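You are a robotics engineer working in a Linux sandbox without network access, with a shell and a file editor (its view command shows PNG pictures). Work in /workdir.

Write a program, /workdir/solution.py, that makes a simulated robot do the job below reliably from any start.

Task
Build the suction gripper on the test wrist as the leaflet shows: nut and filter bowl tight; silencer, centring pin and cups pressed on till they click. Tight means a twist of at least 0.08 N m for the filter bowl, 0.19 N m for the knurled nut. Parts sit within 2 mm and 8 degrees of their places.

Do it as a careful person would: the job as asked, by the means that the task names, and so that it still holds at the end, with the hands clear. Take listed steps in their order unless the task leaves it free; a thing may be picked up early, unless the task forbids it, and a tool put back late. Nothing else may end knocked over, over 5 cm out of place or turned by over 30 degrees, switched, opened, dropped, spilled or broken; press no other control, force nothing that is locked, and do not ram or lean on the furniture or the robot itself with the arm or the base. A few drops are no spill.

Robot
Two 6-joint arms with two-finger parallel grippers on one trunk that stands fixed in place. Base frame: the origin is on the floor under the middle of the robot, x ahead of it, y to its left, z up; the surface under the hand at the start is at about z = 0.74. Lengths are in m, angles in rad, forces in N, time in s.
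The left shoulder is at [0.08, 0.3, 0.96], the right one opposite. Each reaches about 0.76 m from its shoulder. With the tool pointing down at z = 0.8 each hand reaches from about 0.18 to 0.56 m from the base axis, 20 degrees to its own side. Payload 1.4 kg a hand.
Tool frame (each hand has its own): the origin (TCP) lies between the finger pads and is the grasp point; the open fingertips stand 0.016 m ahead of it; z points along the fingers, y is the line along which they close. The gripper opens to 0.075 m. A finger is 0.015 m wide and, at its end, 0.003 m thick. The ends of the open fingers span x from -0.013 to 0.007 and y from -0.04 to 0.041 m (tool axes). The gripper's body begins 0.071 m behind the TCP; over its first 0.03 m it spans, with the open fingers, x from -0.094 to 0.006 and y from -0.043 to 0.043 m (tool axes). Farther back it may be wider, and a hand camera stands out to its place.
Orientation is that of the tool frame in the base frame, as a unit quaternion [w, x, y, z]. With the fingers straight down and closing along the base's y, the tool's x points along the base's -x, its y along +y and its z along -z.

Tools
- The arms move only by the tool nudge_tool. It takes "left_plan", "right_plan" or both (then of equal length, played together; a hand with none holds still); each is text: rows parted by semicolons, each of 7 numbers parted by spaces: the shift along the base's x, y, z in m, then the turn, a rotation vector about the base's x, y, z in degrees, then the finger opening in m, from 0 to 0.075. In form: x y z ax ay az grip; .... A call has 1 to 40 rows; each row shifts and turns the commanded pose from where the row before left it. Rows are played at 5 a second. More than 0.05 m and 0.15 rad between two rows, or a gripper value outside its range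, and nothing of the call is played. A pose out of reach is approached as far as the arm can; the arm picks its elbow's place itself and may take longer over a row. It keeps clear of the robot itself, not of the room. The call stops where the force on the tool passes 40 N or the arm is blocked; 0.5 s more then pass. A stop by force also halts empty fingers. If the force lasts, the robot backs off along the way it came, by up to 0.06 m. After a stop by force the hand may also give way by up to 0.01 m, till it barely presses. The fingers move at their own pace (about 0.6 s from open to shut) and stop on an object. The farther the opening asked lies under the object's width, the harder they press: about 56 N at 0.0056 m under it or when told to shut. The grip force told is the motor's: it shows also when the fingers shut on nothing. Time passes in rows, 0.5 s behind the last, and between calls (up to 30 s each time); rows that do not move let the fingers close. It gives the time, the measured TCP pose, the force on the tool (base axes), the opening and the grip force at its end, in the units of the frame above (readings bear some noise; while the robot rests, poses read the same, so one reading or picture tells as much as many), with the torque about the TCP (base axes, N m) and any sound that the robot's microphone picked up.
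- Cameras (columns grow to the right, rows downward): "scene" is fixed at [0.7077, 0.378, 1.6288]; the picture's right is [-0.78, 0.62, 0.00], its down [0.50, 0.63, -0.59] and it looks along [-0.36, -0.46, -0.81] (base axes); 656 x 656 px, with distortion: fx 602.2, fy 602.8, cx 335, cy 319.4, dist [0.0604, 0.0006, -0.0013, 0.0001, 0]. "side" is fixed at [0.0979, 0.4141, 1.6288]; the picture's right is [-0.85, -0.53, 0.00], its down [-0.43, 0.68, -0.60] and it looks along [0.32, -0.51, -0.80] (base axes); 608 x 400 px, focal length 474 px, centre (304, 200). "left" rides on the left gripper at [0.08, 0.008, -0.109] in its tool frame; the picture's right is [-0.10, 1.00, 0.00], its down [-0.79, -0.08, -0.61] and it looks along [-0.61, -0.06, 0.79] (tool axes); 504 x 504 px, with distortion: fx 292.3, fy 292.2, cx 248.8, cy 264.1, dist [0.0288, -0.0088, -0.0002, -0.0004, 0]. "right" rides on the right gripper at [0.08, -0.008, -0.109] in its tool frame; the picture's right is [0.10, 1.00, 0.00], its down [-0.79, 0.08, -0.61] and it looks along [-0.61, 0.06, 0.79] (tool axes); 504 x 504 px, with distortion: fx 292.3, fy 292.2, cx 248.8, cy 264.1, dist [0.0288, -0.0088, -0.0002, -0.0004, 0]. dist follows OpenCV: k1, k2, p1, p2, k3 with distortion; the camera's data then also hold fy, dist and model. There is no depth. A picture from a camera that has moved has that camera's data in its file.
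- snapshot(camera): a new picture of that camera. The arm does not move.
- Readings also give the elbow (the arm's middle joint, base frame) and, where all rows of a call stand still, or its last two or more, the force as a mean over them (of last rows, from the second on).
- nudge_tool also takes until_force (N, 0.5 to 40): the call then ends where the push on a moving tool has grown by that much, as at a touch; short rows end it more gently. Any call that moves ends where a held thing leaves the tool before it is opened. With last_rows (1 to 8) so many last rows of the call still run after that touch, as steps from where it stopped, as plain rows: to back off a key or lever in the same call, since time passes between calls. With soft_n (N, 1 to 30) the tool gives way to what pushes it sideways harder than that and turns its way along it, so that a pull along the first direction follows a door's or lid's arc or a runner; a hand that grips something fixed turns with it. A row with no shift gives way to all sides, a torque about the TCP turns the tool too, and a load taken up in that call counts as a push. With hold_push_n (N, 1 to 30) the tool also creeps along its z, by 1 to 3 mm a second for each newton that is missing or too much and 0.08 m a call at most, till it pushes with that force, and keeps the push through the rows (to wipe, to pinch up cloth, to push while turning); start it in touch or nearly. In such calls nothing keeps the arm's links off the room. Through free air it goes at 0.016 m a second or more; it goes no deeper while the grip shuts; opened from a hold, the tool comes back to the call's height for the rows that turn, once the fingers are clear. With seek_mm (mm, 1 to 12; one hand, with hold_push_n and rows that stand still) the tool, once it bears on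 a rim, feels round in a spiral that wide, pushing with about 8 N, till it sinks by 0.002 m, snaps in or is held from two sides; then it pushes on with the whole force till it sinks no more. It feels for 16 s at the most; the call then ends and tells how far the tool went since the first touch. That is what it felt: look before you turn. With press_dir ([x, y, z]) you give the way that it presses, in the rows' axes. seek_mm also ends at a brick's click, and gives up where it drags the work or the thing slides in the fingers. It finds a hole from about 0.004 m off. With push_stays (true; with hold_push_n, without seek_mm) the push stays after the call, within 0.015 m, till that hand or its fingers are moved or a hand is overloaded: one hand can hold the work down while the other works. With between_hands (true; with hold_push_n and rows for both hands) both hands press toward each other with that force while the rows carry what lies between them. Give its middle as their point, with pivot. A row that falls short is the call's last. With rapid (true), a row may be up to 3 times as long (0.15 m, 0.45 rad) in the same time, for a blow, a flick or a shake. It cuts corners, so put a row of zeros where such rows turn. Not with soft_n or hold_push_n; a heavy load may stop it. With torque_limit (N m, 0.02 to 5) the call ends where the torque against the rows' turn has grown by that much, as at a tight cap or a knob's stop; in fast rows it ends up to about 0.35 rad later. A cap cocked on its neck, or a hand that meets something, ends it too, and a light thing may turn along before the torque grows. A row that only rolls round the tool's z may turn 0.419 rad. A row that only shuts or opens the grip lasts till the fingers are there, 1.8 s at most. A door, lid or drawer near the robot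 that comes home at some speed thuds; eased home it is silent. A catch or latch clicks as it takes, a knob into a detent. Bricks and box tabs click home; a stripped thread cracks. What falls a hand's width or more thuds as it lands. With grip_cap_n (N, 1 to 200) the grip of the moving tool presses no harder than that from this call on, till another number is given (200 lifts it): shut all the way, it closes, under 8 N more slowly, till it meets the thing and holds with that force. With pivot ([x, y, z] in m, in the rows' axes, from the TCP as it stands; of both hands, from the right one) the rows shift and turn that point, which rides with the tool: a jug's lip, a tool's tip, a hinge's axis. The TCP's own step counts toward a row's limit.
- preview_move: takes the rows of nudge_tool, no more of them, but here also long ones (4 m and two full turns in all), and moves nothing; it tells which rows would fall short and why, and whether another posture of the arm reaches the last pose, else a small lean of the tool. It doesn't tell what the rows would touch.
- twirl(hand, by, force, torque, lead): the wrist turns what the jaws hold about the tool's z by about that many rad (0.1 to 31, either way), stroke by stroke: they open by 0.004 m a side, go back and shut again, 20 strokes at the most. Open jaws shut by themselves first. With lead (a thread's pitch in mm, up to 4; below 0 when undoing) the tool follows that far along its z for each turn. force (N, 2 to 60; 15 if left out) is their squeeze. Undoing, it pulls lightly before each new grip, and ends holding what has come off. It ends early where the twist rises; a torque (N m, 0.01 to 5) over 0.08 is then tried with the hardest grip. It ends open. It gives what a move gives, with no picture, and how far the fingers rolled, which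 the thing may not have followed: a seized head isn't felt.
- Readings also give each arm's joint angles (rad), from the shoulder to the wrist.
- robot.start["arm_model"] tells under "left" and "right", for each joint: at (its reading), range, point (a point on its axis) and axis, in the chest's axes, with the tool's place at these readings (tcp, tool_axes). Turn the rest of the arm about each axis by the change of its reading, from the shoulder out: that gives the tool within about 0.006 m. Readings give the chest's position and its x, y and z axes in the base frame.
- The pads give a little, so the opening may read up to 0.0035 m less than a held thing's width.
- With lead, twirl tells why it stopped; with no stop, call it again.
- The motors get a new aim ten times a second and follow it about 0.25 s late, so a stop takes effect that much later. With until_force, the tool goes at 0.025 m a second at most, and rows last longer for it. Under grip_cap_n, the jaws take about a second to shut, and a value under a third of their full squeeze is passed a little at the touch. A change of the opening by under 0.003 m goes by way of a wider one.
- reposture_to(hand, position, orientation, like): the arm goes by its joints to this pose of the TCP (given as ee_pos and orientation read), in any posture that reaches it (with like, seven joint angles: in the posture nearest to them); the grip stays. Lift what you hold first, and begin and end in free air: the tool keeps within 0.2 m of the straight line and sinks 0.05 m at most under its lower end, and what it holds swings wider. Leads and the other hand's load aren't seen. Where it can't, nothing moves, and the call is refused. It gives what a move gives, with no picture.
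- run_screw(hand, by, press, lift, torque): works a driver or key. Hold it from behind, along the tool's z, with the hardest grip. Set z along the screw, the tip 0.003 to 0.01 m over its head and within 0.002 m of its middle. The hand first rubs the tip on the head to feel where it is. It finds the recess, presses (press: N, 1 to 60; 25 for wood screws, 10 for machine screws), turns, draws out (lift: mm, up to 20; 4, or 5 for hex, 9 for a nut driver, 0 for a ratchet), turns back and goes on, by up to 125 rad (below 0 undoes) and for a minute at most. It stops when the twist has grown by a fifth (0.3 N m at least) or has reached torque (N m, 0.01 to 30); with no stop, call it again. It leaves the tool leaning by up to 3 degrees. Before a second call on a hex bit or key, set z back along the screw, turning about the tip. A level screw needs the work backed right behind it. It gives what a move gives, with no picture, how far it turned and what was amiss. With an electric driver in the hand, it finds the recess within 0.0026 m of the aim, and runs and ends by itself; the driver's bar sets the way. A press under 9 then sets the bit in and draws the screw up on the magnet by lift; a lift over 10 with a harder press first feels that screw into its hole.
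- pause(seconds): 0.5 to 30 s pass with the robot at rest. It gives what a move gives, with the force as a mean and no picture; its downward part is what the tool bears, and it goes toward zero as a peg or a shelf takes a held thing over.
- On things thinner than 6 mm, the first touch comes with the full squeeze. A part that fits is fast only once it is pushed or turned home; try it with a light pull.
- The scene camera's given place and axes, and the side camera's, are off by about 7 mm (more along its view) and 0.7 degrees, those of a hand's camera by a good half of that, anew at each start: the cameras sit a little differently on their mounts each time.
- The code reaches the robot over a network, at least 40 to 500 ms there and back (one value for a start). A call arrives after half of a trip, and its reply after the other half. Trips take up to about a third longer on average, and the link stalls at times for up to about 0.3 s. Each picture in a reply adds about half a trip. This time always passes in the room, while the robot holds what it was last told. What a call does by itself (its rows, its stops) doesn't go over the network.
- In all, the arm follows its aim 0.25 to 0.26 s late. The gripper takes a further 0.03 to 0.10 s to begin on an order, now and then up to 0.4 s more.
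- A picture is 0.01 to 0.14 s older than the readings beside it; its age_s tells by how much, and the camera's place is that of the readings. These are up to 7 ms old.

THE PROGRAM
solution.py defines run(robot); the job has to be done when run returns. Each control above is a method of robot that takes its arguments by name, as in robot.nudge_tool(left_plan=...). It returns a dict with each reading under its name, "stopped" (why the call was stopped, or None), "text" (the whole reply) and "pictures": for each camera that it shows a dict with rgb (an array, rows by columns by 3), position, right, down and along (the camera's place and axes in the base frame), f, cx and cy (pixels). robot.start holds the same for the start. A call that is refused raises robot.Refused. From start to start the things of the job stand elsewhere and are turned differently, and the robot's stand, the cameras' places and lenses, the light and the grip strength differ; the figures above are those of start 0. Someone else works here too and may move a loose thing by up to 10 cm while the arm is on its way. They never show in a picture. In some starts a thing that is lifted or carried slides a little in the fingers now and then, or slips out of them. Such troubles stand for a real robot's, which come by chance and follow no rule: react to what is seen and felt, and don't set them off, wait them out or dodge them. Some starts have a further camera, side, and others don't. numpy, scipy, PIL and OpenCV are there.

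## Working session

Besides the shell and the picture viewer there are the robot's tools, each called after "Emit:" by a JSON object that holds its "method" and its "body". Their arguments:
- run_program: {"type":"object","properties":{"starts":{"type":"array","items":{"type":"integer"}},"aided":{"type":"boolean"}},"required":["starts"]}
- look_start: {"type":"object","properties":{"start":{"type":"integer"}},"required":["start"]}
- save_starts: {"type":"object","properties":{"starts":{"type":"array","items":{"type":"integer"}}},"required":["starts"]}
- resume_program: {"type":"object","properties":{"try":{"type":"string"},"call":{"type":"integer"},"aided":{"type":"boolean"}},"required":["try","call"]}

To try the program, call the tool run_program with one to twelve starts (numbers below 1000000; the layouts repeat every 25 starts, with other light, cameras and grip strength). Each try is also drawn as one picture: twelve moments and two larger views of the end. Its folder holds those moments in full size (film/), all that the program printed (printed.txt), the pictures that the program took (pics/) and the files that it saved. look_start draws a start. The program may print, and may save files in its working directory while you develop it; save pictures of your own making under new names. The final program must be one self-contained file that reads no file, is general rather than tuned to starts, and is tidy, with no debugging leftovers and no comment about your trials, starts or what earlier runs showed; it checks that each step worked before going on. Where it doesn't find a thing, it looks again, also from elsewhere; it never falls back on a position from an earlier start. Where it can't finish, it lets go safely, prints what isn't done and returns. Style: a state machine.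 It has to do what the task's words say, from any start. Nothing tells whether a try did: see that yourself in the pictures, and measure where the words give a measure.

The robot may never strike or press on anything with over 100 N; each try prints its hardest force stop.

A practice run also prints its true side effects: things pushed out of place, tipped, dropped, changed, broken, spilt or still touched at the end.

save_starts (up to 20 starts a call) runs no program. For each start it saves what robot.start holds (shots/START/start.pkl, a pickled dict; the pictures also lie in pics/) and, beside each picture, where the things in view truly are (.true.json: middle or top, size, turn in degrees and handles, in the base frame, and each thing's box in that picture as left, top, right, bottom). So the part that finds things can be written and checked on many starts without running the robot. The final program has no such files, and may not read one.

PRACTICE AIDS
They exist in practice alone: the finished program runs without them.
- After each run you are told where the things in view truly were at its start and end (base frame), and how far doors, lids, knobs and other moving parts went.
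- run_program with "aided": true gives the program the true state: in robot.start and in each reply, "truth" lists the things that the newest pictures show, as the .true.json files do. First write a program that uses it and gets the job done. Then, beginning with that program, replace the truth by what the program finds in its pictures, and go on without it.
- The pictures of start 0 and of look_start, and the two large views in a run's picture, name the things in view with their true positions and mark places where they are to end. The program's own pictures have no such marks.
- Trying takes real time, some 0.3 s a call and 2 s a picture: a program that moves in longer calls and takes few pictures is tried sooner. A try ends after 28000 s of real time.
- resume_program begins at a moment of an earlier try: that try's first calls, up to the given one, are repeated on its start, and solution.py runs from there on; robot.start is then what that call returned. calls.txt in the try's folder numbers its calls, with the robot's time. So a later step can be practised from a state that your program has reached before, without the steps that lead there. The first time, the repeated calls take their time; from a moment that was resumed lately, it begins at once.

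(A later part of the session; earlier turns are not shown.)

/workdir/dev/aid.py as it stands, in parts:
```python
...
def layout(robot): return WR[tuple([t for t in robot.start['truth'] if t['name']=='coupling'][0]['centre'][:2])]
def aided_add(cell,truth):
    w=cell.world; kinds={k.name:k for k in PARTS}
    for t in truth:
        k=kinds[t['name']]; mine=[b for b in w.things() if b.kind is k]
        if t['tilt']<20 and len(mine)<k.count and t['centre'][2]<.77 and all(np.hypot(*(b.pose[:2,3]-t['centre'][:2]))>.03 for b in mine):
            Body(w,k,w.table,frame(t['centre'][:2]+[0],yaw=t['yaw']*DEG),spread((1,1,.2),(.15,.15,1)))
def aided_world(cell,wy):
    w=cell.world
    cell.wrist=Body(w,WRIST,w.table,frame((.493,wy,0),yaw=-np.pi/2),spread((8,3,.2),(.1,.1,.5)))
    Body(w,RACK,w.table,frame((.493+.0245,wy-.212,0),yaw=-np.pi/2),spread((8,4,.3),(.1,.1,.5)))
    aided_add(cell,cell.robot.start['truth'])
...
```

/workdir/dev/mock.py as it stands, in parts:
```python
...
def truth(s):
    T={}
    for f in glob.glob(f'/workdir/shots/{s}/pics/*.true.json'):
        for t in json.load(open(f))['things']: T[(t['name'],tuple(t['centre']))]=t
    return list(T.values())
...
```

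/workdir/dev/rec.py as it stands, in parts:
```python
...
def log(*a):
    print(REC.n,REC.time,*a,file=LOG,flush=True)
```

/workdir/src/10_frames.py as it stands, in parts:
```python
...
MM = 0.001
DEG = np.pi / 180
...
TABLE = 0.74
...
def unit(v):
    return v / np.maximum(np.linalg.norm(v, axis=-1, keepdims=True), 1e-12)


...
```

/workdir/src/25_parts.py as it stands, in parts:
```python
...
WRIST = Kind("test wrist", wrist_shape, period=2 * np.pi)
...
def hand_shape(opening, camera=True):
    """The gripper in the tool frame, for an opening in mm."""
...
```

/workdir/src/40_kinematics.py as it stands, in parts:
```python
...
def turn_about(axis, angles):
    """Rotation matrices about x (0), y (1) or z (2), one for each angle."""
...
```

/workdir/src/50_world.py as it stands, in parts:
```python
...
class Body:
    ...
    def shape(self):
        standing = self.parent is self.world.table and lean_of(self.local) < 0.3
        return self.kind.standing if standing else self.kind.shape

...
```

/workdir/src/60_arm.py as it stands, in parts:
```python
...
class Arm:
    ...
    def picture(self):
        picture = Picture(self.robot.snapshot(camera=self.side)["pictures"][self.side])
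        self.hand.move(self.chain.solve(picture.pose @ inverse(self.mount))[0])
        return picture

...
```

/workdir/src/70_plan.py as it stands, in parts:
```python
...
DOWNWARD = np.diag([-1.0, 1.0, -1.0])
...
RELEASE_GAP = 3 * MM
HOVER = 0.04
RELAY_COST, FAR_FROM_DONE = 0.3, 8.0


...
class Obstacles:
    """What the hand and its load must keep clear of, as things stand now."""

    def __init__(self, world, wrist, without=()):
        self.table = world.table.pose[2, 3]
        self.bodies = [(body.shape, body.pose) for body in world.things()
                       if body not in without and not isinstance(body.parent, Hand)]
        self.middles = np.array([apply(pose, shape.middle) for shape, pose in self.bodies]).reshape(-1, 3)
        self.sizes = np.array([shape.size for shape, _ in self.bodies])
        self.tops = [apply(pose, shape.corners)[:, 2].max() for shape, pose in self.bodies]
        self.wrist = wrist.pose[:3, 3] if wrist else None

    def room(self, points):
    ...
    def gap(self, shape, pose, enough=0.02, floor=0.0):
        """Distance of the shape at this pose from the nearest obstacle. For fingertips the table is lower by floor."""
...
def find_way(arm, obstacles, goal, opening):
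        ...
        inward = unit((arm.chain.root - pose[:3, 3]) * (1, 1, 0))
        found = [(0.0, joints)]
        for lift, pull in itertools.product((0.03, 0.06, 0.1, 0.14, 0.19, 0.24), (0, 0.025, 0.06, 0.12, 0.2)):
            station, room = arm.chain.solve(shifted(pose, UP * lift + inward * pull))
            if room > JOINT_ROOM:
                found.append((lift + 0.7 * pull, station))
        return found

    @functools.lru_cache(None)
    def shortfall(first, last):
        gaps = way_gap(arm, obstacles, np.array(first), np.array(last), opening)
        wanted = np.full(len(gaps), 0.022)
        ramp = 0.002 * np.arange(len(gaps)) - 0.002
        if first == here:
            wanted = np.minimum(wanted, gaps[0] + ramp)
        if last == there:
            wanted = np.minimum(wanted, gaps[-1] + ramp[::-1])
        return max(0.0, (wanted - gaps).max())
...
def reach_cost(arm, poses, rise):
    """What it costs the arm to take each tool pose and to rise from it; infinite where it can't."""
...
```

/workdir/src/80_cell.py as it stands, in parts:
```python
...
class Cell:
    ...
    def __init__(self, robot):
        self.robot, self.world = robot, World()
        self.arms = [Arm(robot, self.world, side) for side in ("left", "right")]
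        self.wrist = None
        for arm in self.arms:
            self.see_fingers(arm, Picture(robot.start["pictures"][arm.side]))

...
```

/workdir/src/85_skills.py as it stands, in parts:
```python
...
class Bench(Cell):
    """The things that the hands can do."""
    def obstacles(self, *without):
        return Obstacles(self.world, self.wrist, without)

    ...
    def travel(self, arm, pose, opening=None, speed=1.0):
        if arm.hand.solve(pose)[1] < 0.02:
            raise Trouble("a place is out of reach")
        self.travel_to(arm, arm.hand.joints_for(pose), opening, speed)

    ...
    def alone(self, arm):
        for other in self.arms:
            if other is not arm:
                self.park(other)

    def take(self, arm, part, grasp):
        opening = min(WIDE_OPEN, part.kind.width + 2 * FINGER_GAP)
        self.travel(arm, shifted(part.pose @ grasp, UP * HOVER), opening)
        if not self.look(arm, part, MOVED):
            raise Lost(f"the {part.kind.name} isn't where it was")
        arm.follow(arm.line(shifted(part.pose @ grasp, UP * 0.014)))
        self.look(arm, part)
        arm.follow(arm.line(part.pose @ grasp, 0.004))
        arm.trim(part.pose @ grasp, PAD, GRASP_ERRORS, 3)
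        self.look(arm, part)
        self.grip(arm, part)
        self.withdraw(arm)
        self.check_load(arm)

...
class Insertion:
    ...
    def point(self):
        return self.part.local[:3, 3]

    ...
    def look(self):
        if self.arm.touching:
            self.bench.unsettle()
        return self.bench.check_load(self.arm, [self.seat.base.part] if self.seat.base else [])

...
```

Emit:
{"method": "resume_program", "body": {"try": "016_start16", "call": 313, "aided": true}}

```text
start 16: the program ran to its end; ended at 559 s after 1 calls; force stops 0; side effects: none; picture: runs/019_start16/film.png
truly, at the start (base frame, m): coupling middle [0.333, 0.235, 0.749], turned -170.0 degrees; ejector body middle [0.348, 0.372, 0.762], turned -28.0 degrees; nozzle cartridge middle [0.455, -0.041, 0.755], turned 85.0 degrees; filter element middle [0.394, 0.24, 0.75], turned 134.0 degrees; manifold middle [0.326, 0.067, 0.746], turned -17.0 degrees; keeper plate middle [0.589, 0.274, 0.744], turned 176.0 degrees; cup stem middle [0.581, 0.116, 0.762], turned -63.0 degrees; cup stem middle [0.253, -0.203, 0.762], turned 96.0 degrees; cup stem middle [0.407, 0.176, 0.762], turned -130.0 degrees; cup stem middle [0.587, 0.042, 0.762], turned -36.0 degrees; silencer middle [0.632, -0.221, 0.754], turned -16.0 degrees; filter bowl middle [0.43, 0.005, 0.757], turned 164.0 degrees; knurled nut middle [0.525, 0.403, 0.751], turned 146.0 degrees; centring pin middle [0.391, -0.181, 0.752], turned -21.0 degrees; suction cup middle [0.348, -0.041, 0.751], turned 54.0 degrees; suction cup middle [0.34, -0.129, 0.751], turned -62.0 degrees
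truly, at the end (base frame, m): coupling middle [0.493, 0.097, 0.805], turned -91.0 degrees; ejector body middle [0.493, 0.097, 0.829], turned -91.0 degrees; nozzle cartridge middle [0.455, -0.041, 0.755], turned 85.0 degrees; filter element middle [0.394, 0.24, 0.75], turned 134.0 degrees; manifold middle [0.493, 0.097, 0.835], turned -91.0 degrees; keeper plate middle [0.54, 0.28, 0.744], turned -166.0 degrees; cup stem middle [0.518, 0.071, 0.854], turned -61.0 degrees; cup stem middle [0.467, 0.072, 0.854], turned 75.0 degrees; cup stem middle [0.468, 0.123, 0.854], turned -167.0 degrees; cup stem middle [0.519, 0.122, 0.854], turned -61.0 degrees; silencer middle [0.632, -0.221, 0.754], turned -16.0 degrees; filter bowl middle [0.43, 0.005, 0.757], turned 164.0 degrees; centring pin middle [0.391, -0.181, 0.752], turned -21.0 degrees; suction cup middle [0.348, -0.041, 0.751], turned 54.0 degrees; suction cup middle [0.34, -0.129, 0.751], turned -62.0 degrees; suction cup middle [0.58, -0.027, 0.751], turned 128.0 degrees
CRASH k)
                ~~~~~^^^^^^^^^^^^^^^^^^
  File "solution.py", line 897, in play
    raise Stopped(reply["stopped"] or f"the {self.side} arm fell short")
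<run_path>.Stopped: the left arm fell short

calls 314 sim 558.9 cpu 0
```

```bash
cd /workdir; R=$(ls -d runs/* | tail -1); echo $R; grep -E "\*|=====|RESULT|TROUBLE|stroke (l|r)|look (nut|pin|cup)|stopped" $R/log.txt | cut -c1-230 | sed 's/knurled nut//;s/wris.* true//;s/ [0-9]*\/[0-9]* true//' | awk '/look/{l=$0;next}{if(l && $0~/turned|pushed|RESULT|lowered/){n=split(l,a,"\\] \\[");print $0," |",substr(a[2],1,45)}else print}' | cut -c1-200
```

```text
runs/019_start16
313 556.7 stroke left 220.0 10.000000000000012
    self.bench.travel(arm, shifted(self.tool(self.sweep / 2), UP * 0.03), self.opening)
    self.play(list(aims) + [aims[-1]], touching=touching or force > 0, **options)
    try: return _play(self,aims,*a,**k)
    raise Stopped(reply["stopped"] or f"the {self.side} arm fell short")
```

```bash
cd /workdir
python - <<'E'
import cv2,numpy as np
ims=[]
for s in (1,2,4,6,7,9,11,14,18,20,27,33):
    side='right' if s in (1,2,6,9,14,27,33) else 'left'
    im=cv2.imread(f'shots/{s}/pics/000_{side}.png')[::-1,::-1][100:].copy(); cv2.putText(im,str(s),(5,25),0,.8,(0,0,255),2); ims.append(cv2.resize(im,(400,320),interpolation=cv2.INTER_AREA))
cv2.imwrite('v/a.jpg',np.vstack([np.hstack(ims[k:k+4]) for k in (0,4,8)]),[1,92])
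E
```

```text
(no output)
```

View /workdir/v/a.jpg

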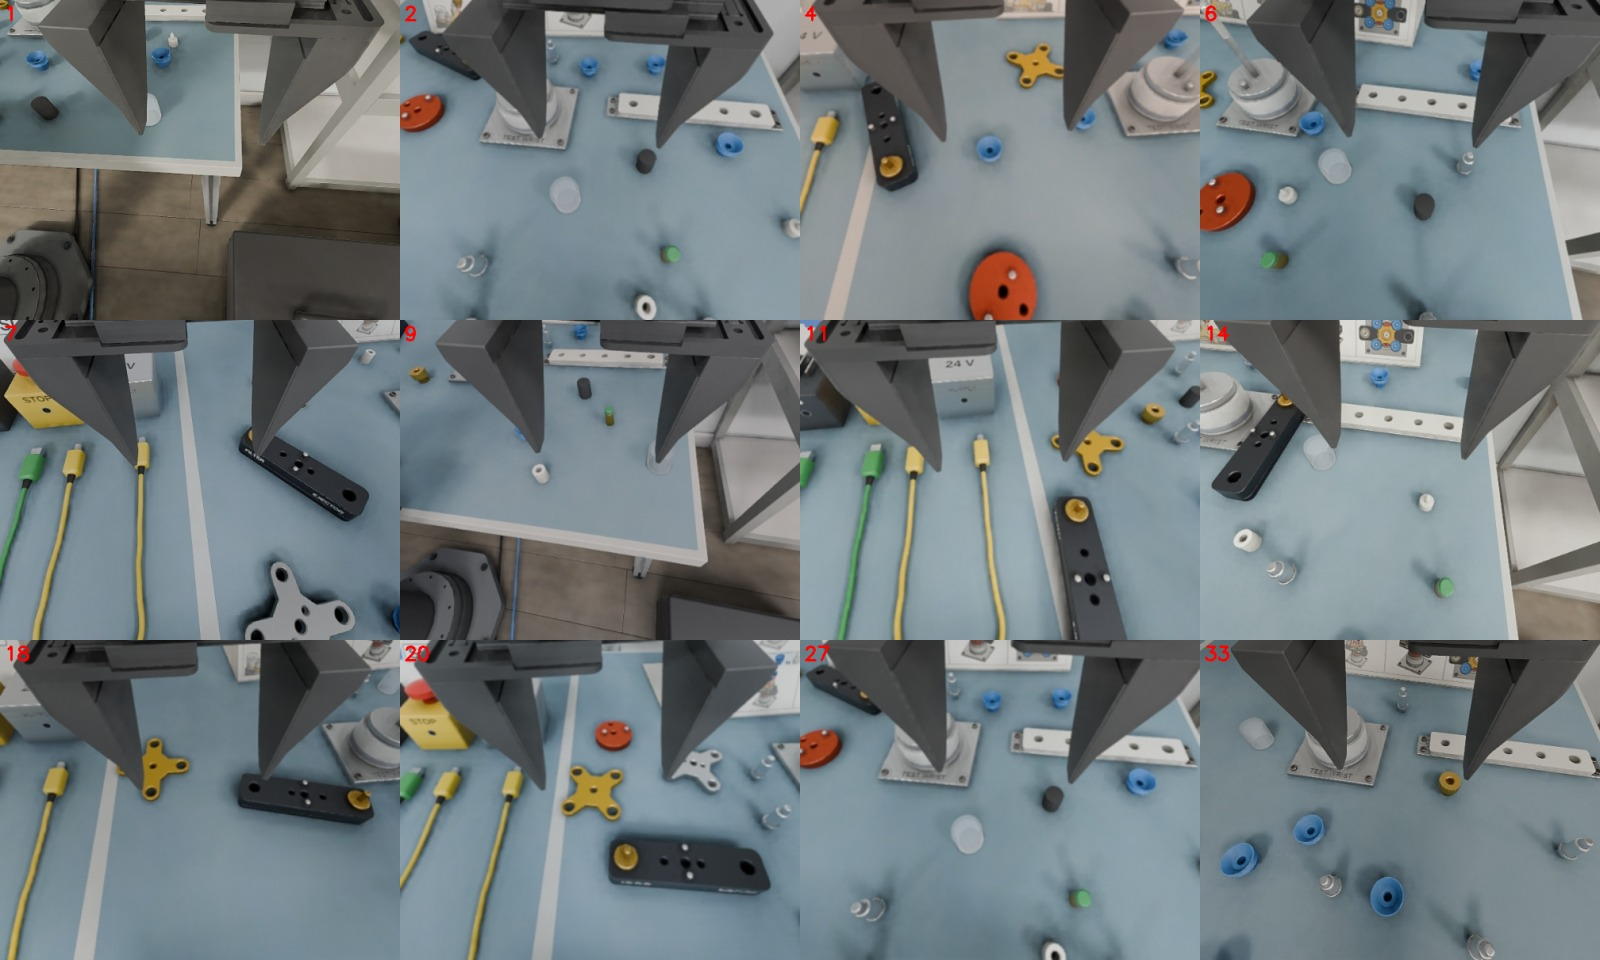

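```bash
cd /workdir && export OMP_NUM_THREADS=1 OPENBLAS_NUM_THREADS=1 && python - <<'E'
import sys; sys.path.insert(0,'dev'); from ed import sub
sub('src/70_plan.py','''    """What the hand and its load must keep clear of, as things stand now."""

    def __init__(self, world, wrist, without=()):
        self.table = world.table.pose[2, 3]''','''    """What the hand and its load must keep clear of, as things stand now. Things not yet seen may be unseen high."""

    def __init__(self, world, wrist, without=(), unseen=0.0):
        self.table = world.table.pose[2, 3] + unseen''')
sub('src/70_plan.py','''@functools.lru_cache(None)
def grasps_of(kind):''','''def best_view(arms, obstacles, point, distance, turn=0.0):
    """The arm and tool pose for a look at the point, past the fingers, from about turn off the arm's own side."""
    choices = []
    for arm in arms:
        bearing = np.arctan2(*(point - arm.chain.root)[1::-1])
        turns, tilts = (grid.ravel() * DEG for grid in np.meshgrid(np.arange(-90, 91, 15), np.arange(-10, 41, 5)))
        poses = np.tile(np.eye(4), (len(turns), 1, 1))
        poses[:, :3, :3] = turn_about(2, bearing + turns) @ turn_about(1, -tilts) @ DOWNWARD
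        poses[:, :3, 3] = point - poses[:, :3, :3] @ (arm.mount[:3, 3] + distance * SIGHT)
        costs = reach_cost(arm, poses, 0.0) + ((tilts - 0.25) / 0.3) ** 2 + 3 * (turns - turn) ** 2
        choices += [(cost, arm, pose) for cost, pose in zip(costs, poses) if cost < np.inf]
    for _, arm, pose in sorted(choices, key=lambda choice: choice[0]):
        if obstacles.gap(hand_shape(round(arm.opening / MM)), pose, 0.03) > 0.02:
            return arm, pose
    return None, None


@functools.lru_cache(None)
def grasps_of(kind):''')
sub('src/70_plan.py','HOVER = 0.04\n','HOVER = 0.04\nSIGHT = unit(np.array([-0.3, 0.0, 1.0]))\n')
sub('src/85_skills.py','return Obstacles(self.world, self.wrist, without)','return Obstacles(self.world, self.wrist, without, self.unseen)')
sub('src/80_cell.py','self.wrist = None\n','self.wrist, self.unseen = None, WRIST.shape.height\n')
sub('src/85_skills.py','''    def take(self, arm, part, grasp):''','''    def go_to_view(self, point, distance, turn=0.0):
        """Brings a hand camera to bear on the point. Tells which arm, if any can."""
        for further in (0, 0.04, 0.08):
            arm, pose = best_view(self.arms, self.obstacles(), point, distance + further, turn)
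            if arm:
                self.alone(arm)
                self.travel(arm, pose, 0.0 if not arm.load else None)
                return arm

    def take(self, arm, part, grasp):''')
E
cat > dev/e6.py <<'E'
def run(robot):
    b=Bench(robot); n,wy=layout(robot)
    for y in (-.2,.1):
        arm=b.go_to_view(np.array([.5,y,TABLE]),.4); log('high',y,arm and arm.side); arm.picture()
    aided_world(b,wy); b.unseen=.05; b.look(arm)
    for k,dy in enumerate((.29,.11,-.07,-.25)):
        for x in (.6,.45,.3)[::1-2*(k%2)]:
            arm=b.go_to_view(np.array([x,wy+dy,TABLE]),.27); log('view',x,dy,arm and (arm.side,np.degrees(np.arccos(-arm.hand.pose[2,2])).round(),arm.hand.pose[:3,3]))
            if arm: aided_add(b,REC.truth); b.look(arm)
E
python build.py dev/aid.py dev/trace.py dev/e6.py && for s in 9 16; do timeout 100 python dev/mock.py $s; grep -E "view |high" /tmp/mock/log.txt | cut -c1-100; done; python - <<'E'
import sys; sys.path.insert(0,'/workdir/dev')
from mock import truth
for s in (1,7,20,26,32):
    print(s,[(t['name'],t['centre'],t['yaw'],t['tilt'],t['size']) for t in truth(s) if t['tilt']>2 or t['foot_top_z'][0]>.741])
E
```

```text
calls 32 sim 43.5 cpu 2
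2 6.8 high -0.2 right
5 12.2 high 0.1 left
9 18.8 view 0.6 0.29 ('right', np.float64(20.0), array([ 0.55, -0.11,  0.88]))
11 21.3 view 0.45 0.29 ('right', np.float64(15.0), array([ 0.41, -0.11,  0.88]))
13 23.4 view 0.3 0.29 ('right', np.float64(15.0), array([ 0.27, -0.12,  0.88]))
15 25.9 view 0.3 0.11 ('right', np.float64(10.0), array([ 0.28, -0.27,  0.89]))
17 28.0 view 0.45 0.11 ('right', np.float64(15.0), array([ 0.41, -0.27,  0.88]))
19 30.3 view 0.6 0.11 ('right', np.float64(20.0), array([ 0.55, -0.27,  0.88]))
21 32.6 view 0.6 -0.07 ('right', np.float64(20.0), array([ 0.56, -0.44,  0.88]))
23 34.9 view 0.45 -0.07 ('right', np.float64(15.0), array([ 0.42, -0.44,  0.88]))
25 37.0 view 0.3 -0.07 ('right', np.float64(15.0), array([ 0.27, -0.43,  0.88]))
27 39.3 view 0.3 -0.25 ('right', np.float64(15.0), array([ 0.29, -0.61,  0.88]))
29 41.6 view 0.45 -0.25 ('right', np.float64(15.0), array([ 0.43, -0.61,  0.88]))
31 43.5 view 0.6 -0.25 ('right', np.float64(30.0), array([ 0.54, -0.6 ,  0.87]))
calls 32 sim 42.1 cpu 2
2 4.4 high -0.2 right
5 9.8 high 0.1 left
8 12.9 view 0.6 0.29 ('left', np.float64(20.0), array([0.55, 0.37, 0.88]))
10 15.2 view 0.45 0.29 ('left', np.float64(15.0), array([0.42, 0.37, 0.88]))
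12 17.3 view 0.3 0.29 ('left', np.float64(10.0), array([0.28, 0.37, 0.89]))
14 20.0 view 0.3 0.11 ('left', np.float64(10.0), array([0.27, 0.21, 0.89]))
16 22.1 view 0.45 0.11 ('left', np.float64(15.0), array([0.41, 0.21, 0.88]))
18 24.4 view 0.6 0.11 ('left', np.float64(20.0), array([0.55, 0.21, 0.88]))
20 26.7 view 0.6 -0.07 ('left', np.float64(25.0), array([0.54, 0.05, 0.88]))
22 28.8 view 0.45 -0.07 ('left', np.float64(15.0), array([0.42, 0.04, 0.88]))
24 30.9 view 0.3 -0.07 ('left', np.float64(15.0), array([0.27, 0.05, 0.88]))
27 37.7 view 0.3 -0.25 ('right', np.float64(15.0), array([ 0.27, -0.16,  0.88]))
29 39.8 view 0.45 -0.25 ('right', np.float64(15.0), array([ 0.41, -0.16,  0.88]))
31 42.1 view 0.6 -0.25 ('right', np.float64(20.0), array([ 0.55, -0.16,  0.88]))
1 [('cup stem', [0.559, -0.366, 0.747], 142.0, 95, [0.016, 0.016, 0.045])]
7 [('cup stem', [0.523, -0.118, 0.751], 11.0, 73, [0.016, 0.016, 0.045])]
20 [('cup stem', [0.526, -0.324, 0.766], -6.0, 1, [0.016, 0.016, 0.045])]
26 [('cup stem', [0.559, -0.366, 0.747], 142.0, 95, [0.016, 0.016, 0.045])]
32 [('cup stem', [0.523, -0.118, 0.751], 11.0, 73, [0.016, 0.016, 0.045])]
```

```bash
cd /workdir && ls -la . src dev && wc -l src/*.py dev/*.py
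```

```text
.:
total 384444
drwxr-xr-x  9 agent agent      4096 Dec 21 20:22 .
drwxr-xr-x 22 root  root       4096 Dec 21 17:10 ..
-rw-r--r--  1 agent agent 130835532 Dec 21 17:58 ba0.pkl
-rw-r--r--  1 agent agent      1695 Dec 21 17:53 ba0.py
-rw-r--r--  1 agent agent 130840706 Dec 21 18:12 ba1.pkl
-rw-r--r--  1 agent agent      5225 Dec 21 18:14 ba1.py
-rw-r--r--  1 agent agent      2168 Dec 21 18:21 ba2.log
-rw-r--r--  1 agent agent 130840725 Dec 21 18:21 ba2.pkl
-rw-r--r--  1 agent agent       288 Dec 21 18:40 build.py
-rw-r--r--  1 agent agent       254 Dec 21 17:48 build_dev.py
-rw-r--r--  1 agent agent      2674 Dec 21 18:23 cal0.py
-rw-r--r--  1 agent agent    919175 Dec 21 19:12 cams.pkl
-rw-r--r--  1 agent agent       701 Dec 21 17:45 core.py
drwxr-xr-x  2 agent agent      4096 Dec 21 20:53 dev
-rw-r--r--  1 agent agent      2800 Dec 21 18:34 fing.py
-rw-r--r--  1 agent agent       300 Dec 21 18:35 finger.pkl
-rw-r--r--  1 agent agent      1410 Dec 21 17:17 geo.py
-rw-r--r--  1 agent agent      4837 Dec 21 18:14 geomodel.py
drwxr-xr-x  2 agent agent      4096 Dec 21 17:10 pics
-rw-r--r--  1 agent agent        68 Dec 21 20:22 resume.txt
drwxr-xr-x 34 agent agent      4096 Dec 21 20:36 runs
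drwxr-xr-x 42 agent agent      4096 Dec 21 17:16 shots
-rw-r--r--  1 agent agent       884 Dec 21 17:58 show_ba.py
-rw-r--r--  1 agent agent     83589 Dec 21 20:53 solution.py
drwxr-xr-x  2 agent agent      4096 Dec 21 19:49 src
drwxr-xr-x  3 agent agent      4096 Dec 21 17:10 start0
-rw-r--r--  1 agent agent       772 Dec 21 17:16 survey.py
-rw-r--r--  1 agent agent      1245 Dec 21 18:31 t1.py
-rw-r--r--  1 agent agent      1577 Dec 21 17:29 util.py
drwxr-xr-x  2 agent agent      4096 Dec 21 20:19 v
-rw-r--r--  1 agent agent      2924 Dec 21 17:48 x_views.py
-rw-r--r--  1 agent agent      3076 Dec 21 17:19 xlib.py

dev:
total 112
drwxr-xr-x 2 agent agent 4096 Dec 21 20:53 .
drwxr-xr-x 9 agent agent 4096 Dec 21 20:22 ..
-rw-r--r-- 1 agent agent 2323 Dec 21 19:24 aid.py
-rw-r--r-- 1 agent agent 3075 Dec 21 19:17 bench.py
-rw-r--r-- 1 agent agent  786 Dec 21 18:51 c1.py
-rw-r--r-- 1 agent agent 2892 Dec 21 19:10 cams.py
-rw-r--r-- 1 agent agent 2807 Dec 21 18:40 e1.py
-rw-r--r-- 1 agent agent 3050 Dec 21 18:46 e2.py
-rw-r--r-- 1 agent agent 3276 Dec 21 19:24 e3.py
-rw-r--r-- 1 agent agent  993 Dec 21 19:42 e4.py
-rw-r--r-- 1 agent agent 2945 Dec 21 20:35 e5.py
-rw-r--r-- 1 agent agent  541 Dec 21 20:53 e6.py
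-rw-r--r-- 1 agent agent  147 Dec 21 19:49 ed.py
-rw-r--r-- 1 agent agent 3745 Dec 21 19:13 errstruct.py
-rw-r--r-- 1 agent agent 1172 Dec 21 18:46 lags.py
-rw-r--r-- 1 agent agent  469 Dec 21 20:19 last.py
-rw-r--r-- 1 agent agent 2915 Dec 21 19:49 mock.py
-rw-r--r-- 1 agent agent 1483 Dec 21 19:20 plan_all.py
-rw-r--r-- 1 agent agent 1050 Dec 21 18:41 rec.py
-rw-r--r-- 1 agent agent  729 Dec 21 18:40 replay.py
-rw-r--r-- 1 agent agent  321 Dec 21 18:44 rp.py
-rw-r--r-- 1 agent agent  756 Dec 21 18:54 s1.py
-rw-r--r-- 1 agent agent  645 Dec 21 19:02 s2.py
-rw-r--r-- 1 agent agent 3606 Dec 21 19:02 shapefit.py
-rw-r--r-- 1 agent agent  136 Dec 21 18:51 show.sh
-rw-r--r-- 1 agent agent  902 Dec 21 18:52 top.py
-rw-r--r-- 1 agent agent 2424 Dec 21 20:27 trace.py
-rw-r--r-- 1 agent agent  876 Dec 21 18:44 wy.py

src:
total 116
drwxr-xr-x 2 agent agent  4096 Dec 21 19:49 .
drwxr-xr-x 9 agent agent  4096 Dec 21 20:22 ..
-rw-r--r-- 1 agent agent   238 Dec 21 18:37 00_head.py
-rw-r--r-- 1 agent agent  1941 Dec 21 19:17 10_frames.py
-rw-r--r-- 1 agent agent  5685 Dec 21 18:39 20_shape.py
-rw-r--r-- 1 agent agent  5842 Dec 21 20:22 25_parts.py
-rw-r--r-- 1 agent agent 10414 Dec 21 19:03 30_picture.py
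-rw-r--r-- 1 agent agent  5750 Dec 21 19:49 40_kinematics.py
-rw-r--r-- 1 agent agent  8197 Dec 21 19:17 50_world.py
-rw-r--r-- 1 agent agent  9466 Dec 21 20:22 60_arm.py
-rw-r--r-- 1 agent agent 10734 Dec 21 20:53 70_plan.py
-rw-r--r-- 1 agent agent  1890 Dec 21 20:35 75_seats.py
-rw-r--r-- 1 agent agent  2767 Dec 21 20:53 80_cell.py
-rw-r--r-- 1 agent agent 10119 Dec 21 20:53 85_skills.py
-rw-r--r-- 1 agent agent  4192 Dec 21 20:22 87_screw.py
    12 src/00_head.py
    79 src/10_frames.py
   118 src/20_shape.py
   116 src/25_parts.py
   185 src/30_picture.py
   100 src/40_kinematics.py
   175 src/50_world.py
   191 src/60_arm.py
   208 src/70_plan.py
    35 src/75_seats.py
    59 src/80_cell.py
   236 src/85_skills.py
    94 src/87_screw.py
    23 dev/aid.py
    51 dev/bench.py
    10 dev/c1.py
    45 dev/cams.py
    48 dev/e1.py
    45 dev/e2.py
    54 dev/e3.py
    16 dev/e4.py
    54 dev/e5.py
     9 dev/e6.py
     2 dev/ed.py
    49 dev/errstruct.py
    20 dev/lags.py
     5 dev/last.py
    50 dev/mock.py
    20 dev/plan_all.py
    22 dev/rec.py
    18 dev/replay.py
     5 dev/rp.py
     9 dev/s1.py
    10 dev/s2.py
    52 dev/shapefit.py
    17 dev/top.py
    36 dev/trace.py
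    17 dev/wy.py
  2295 total
```

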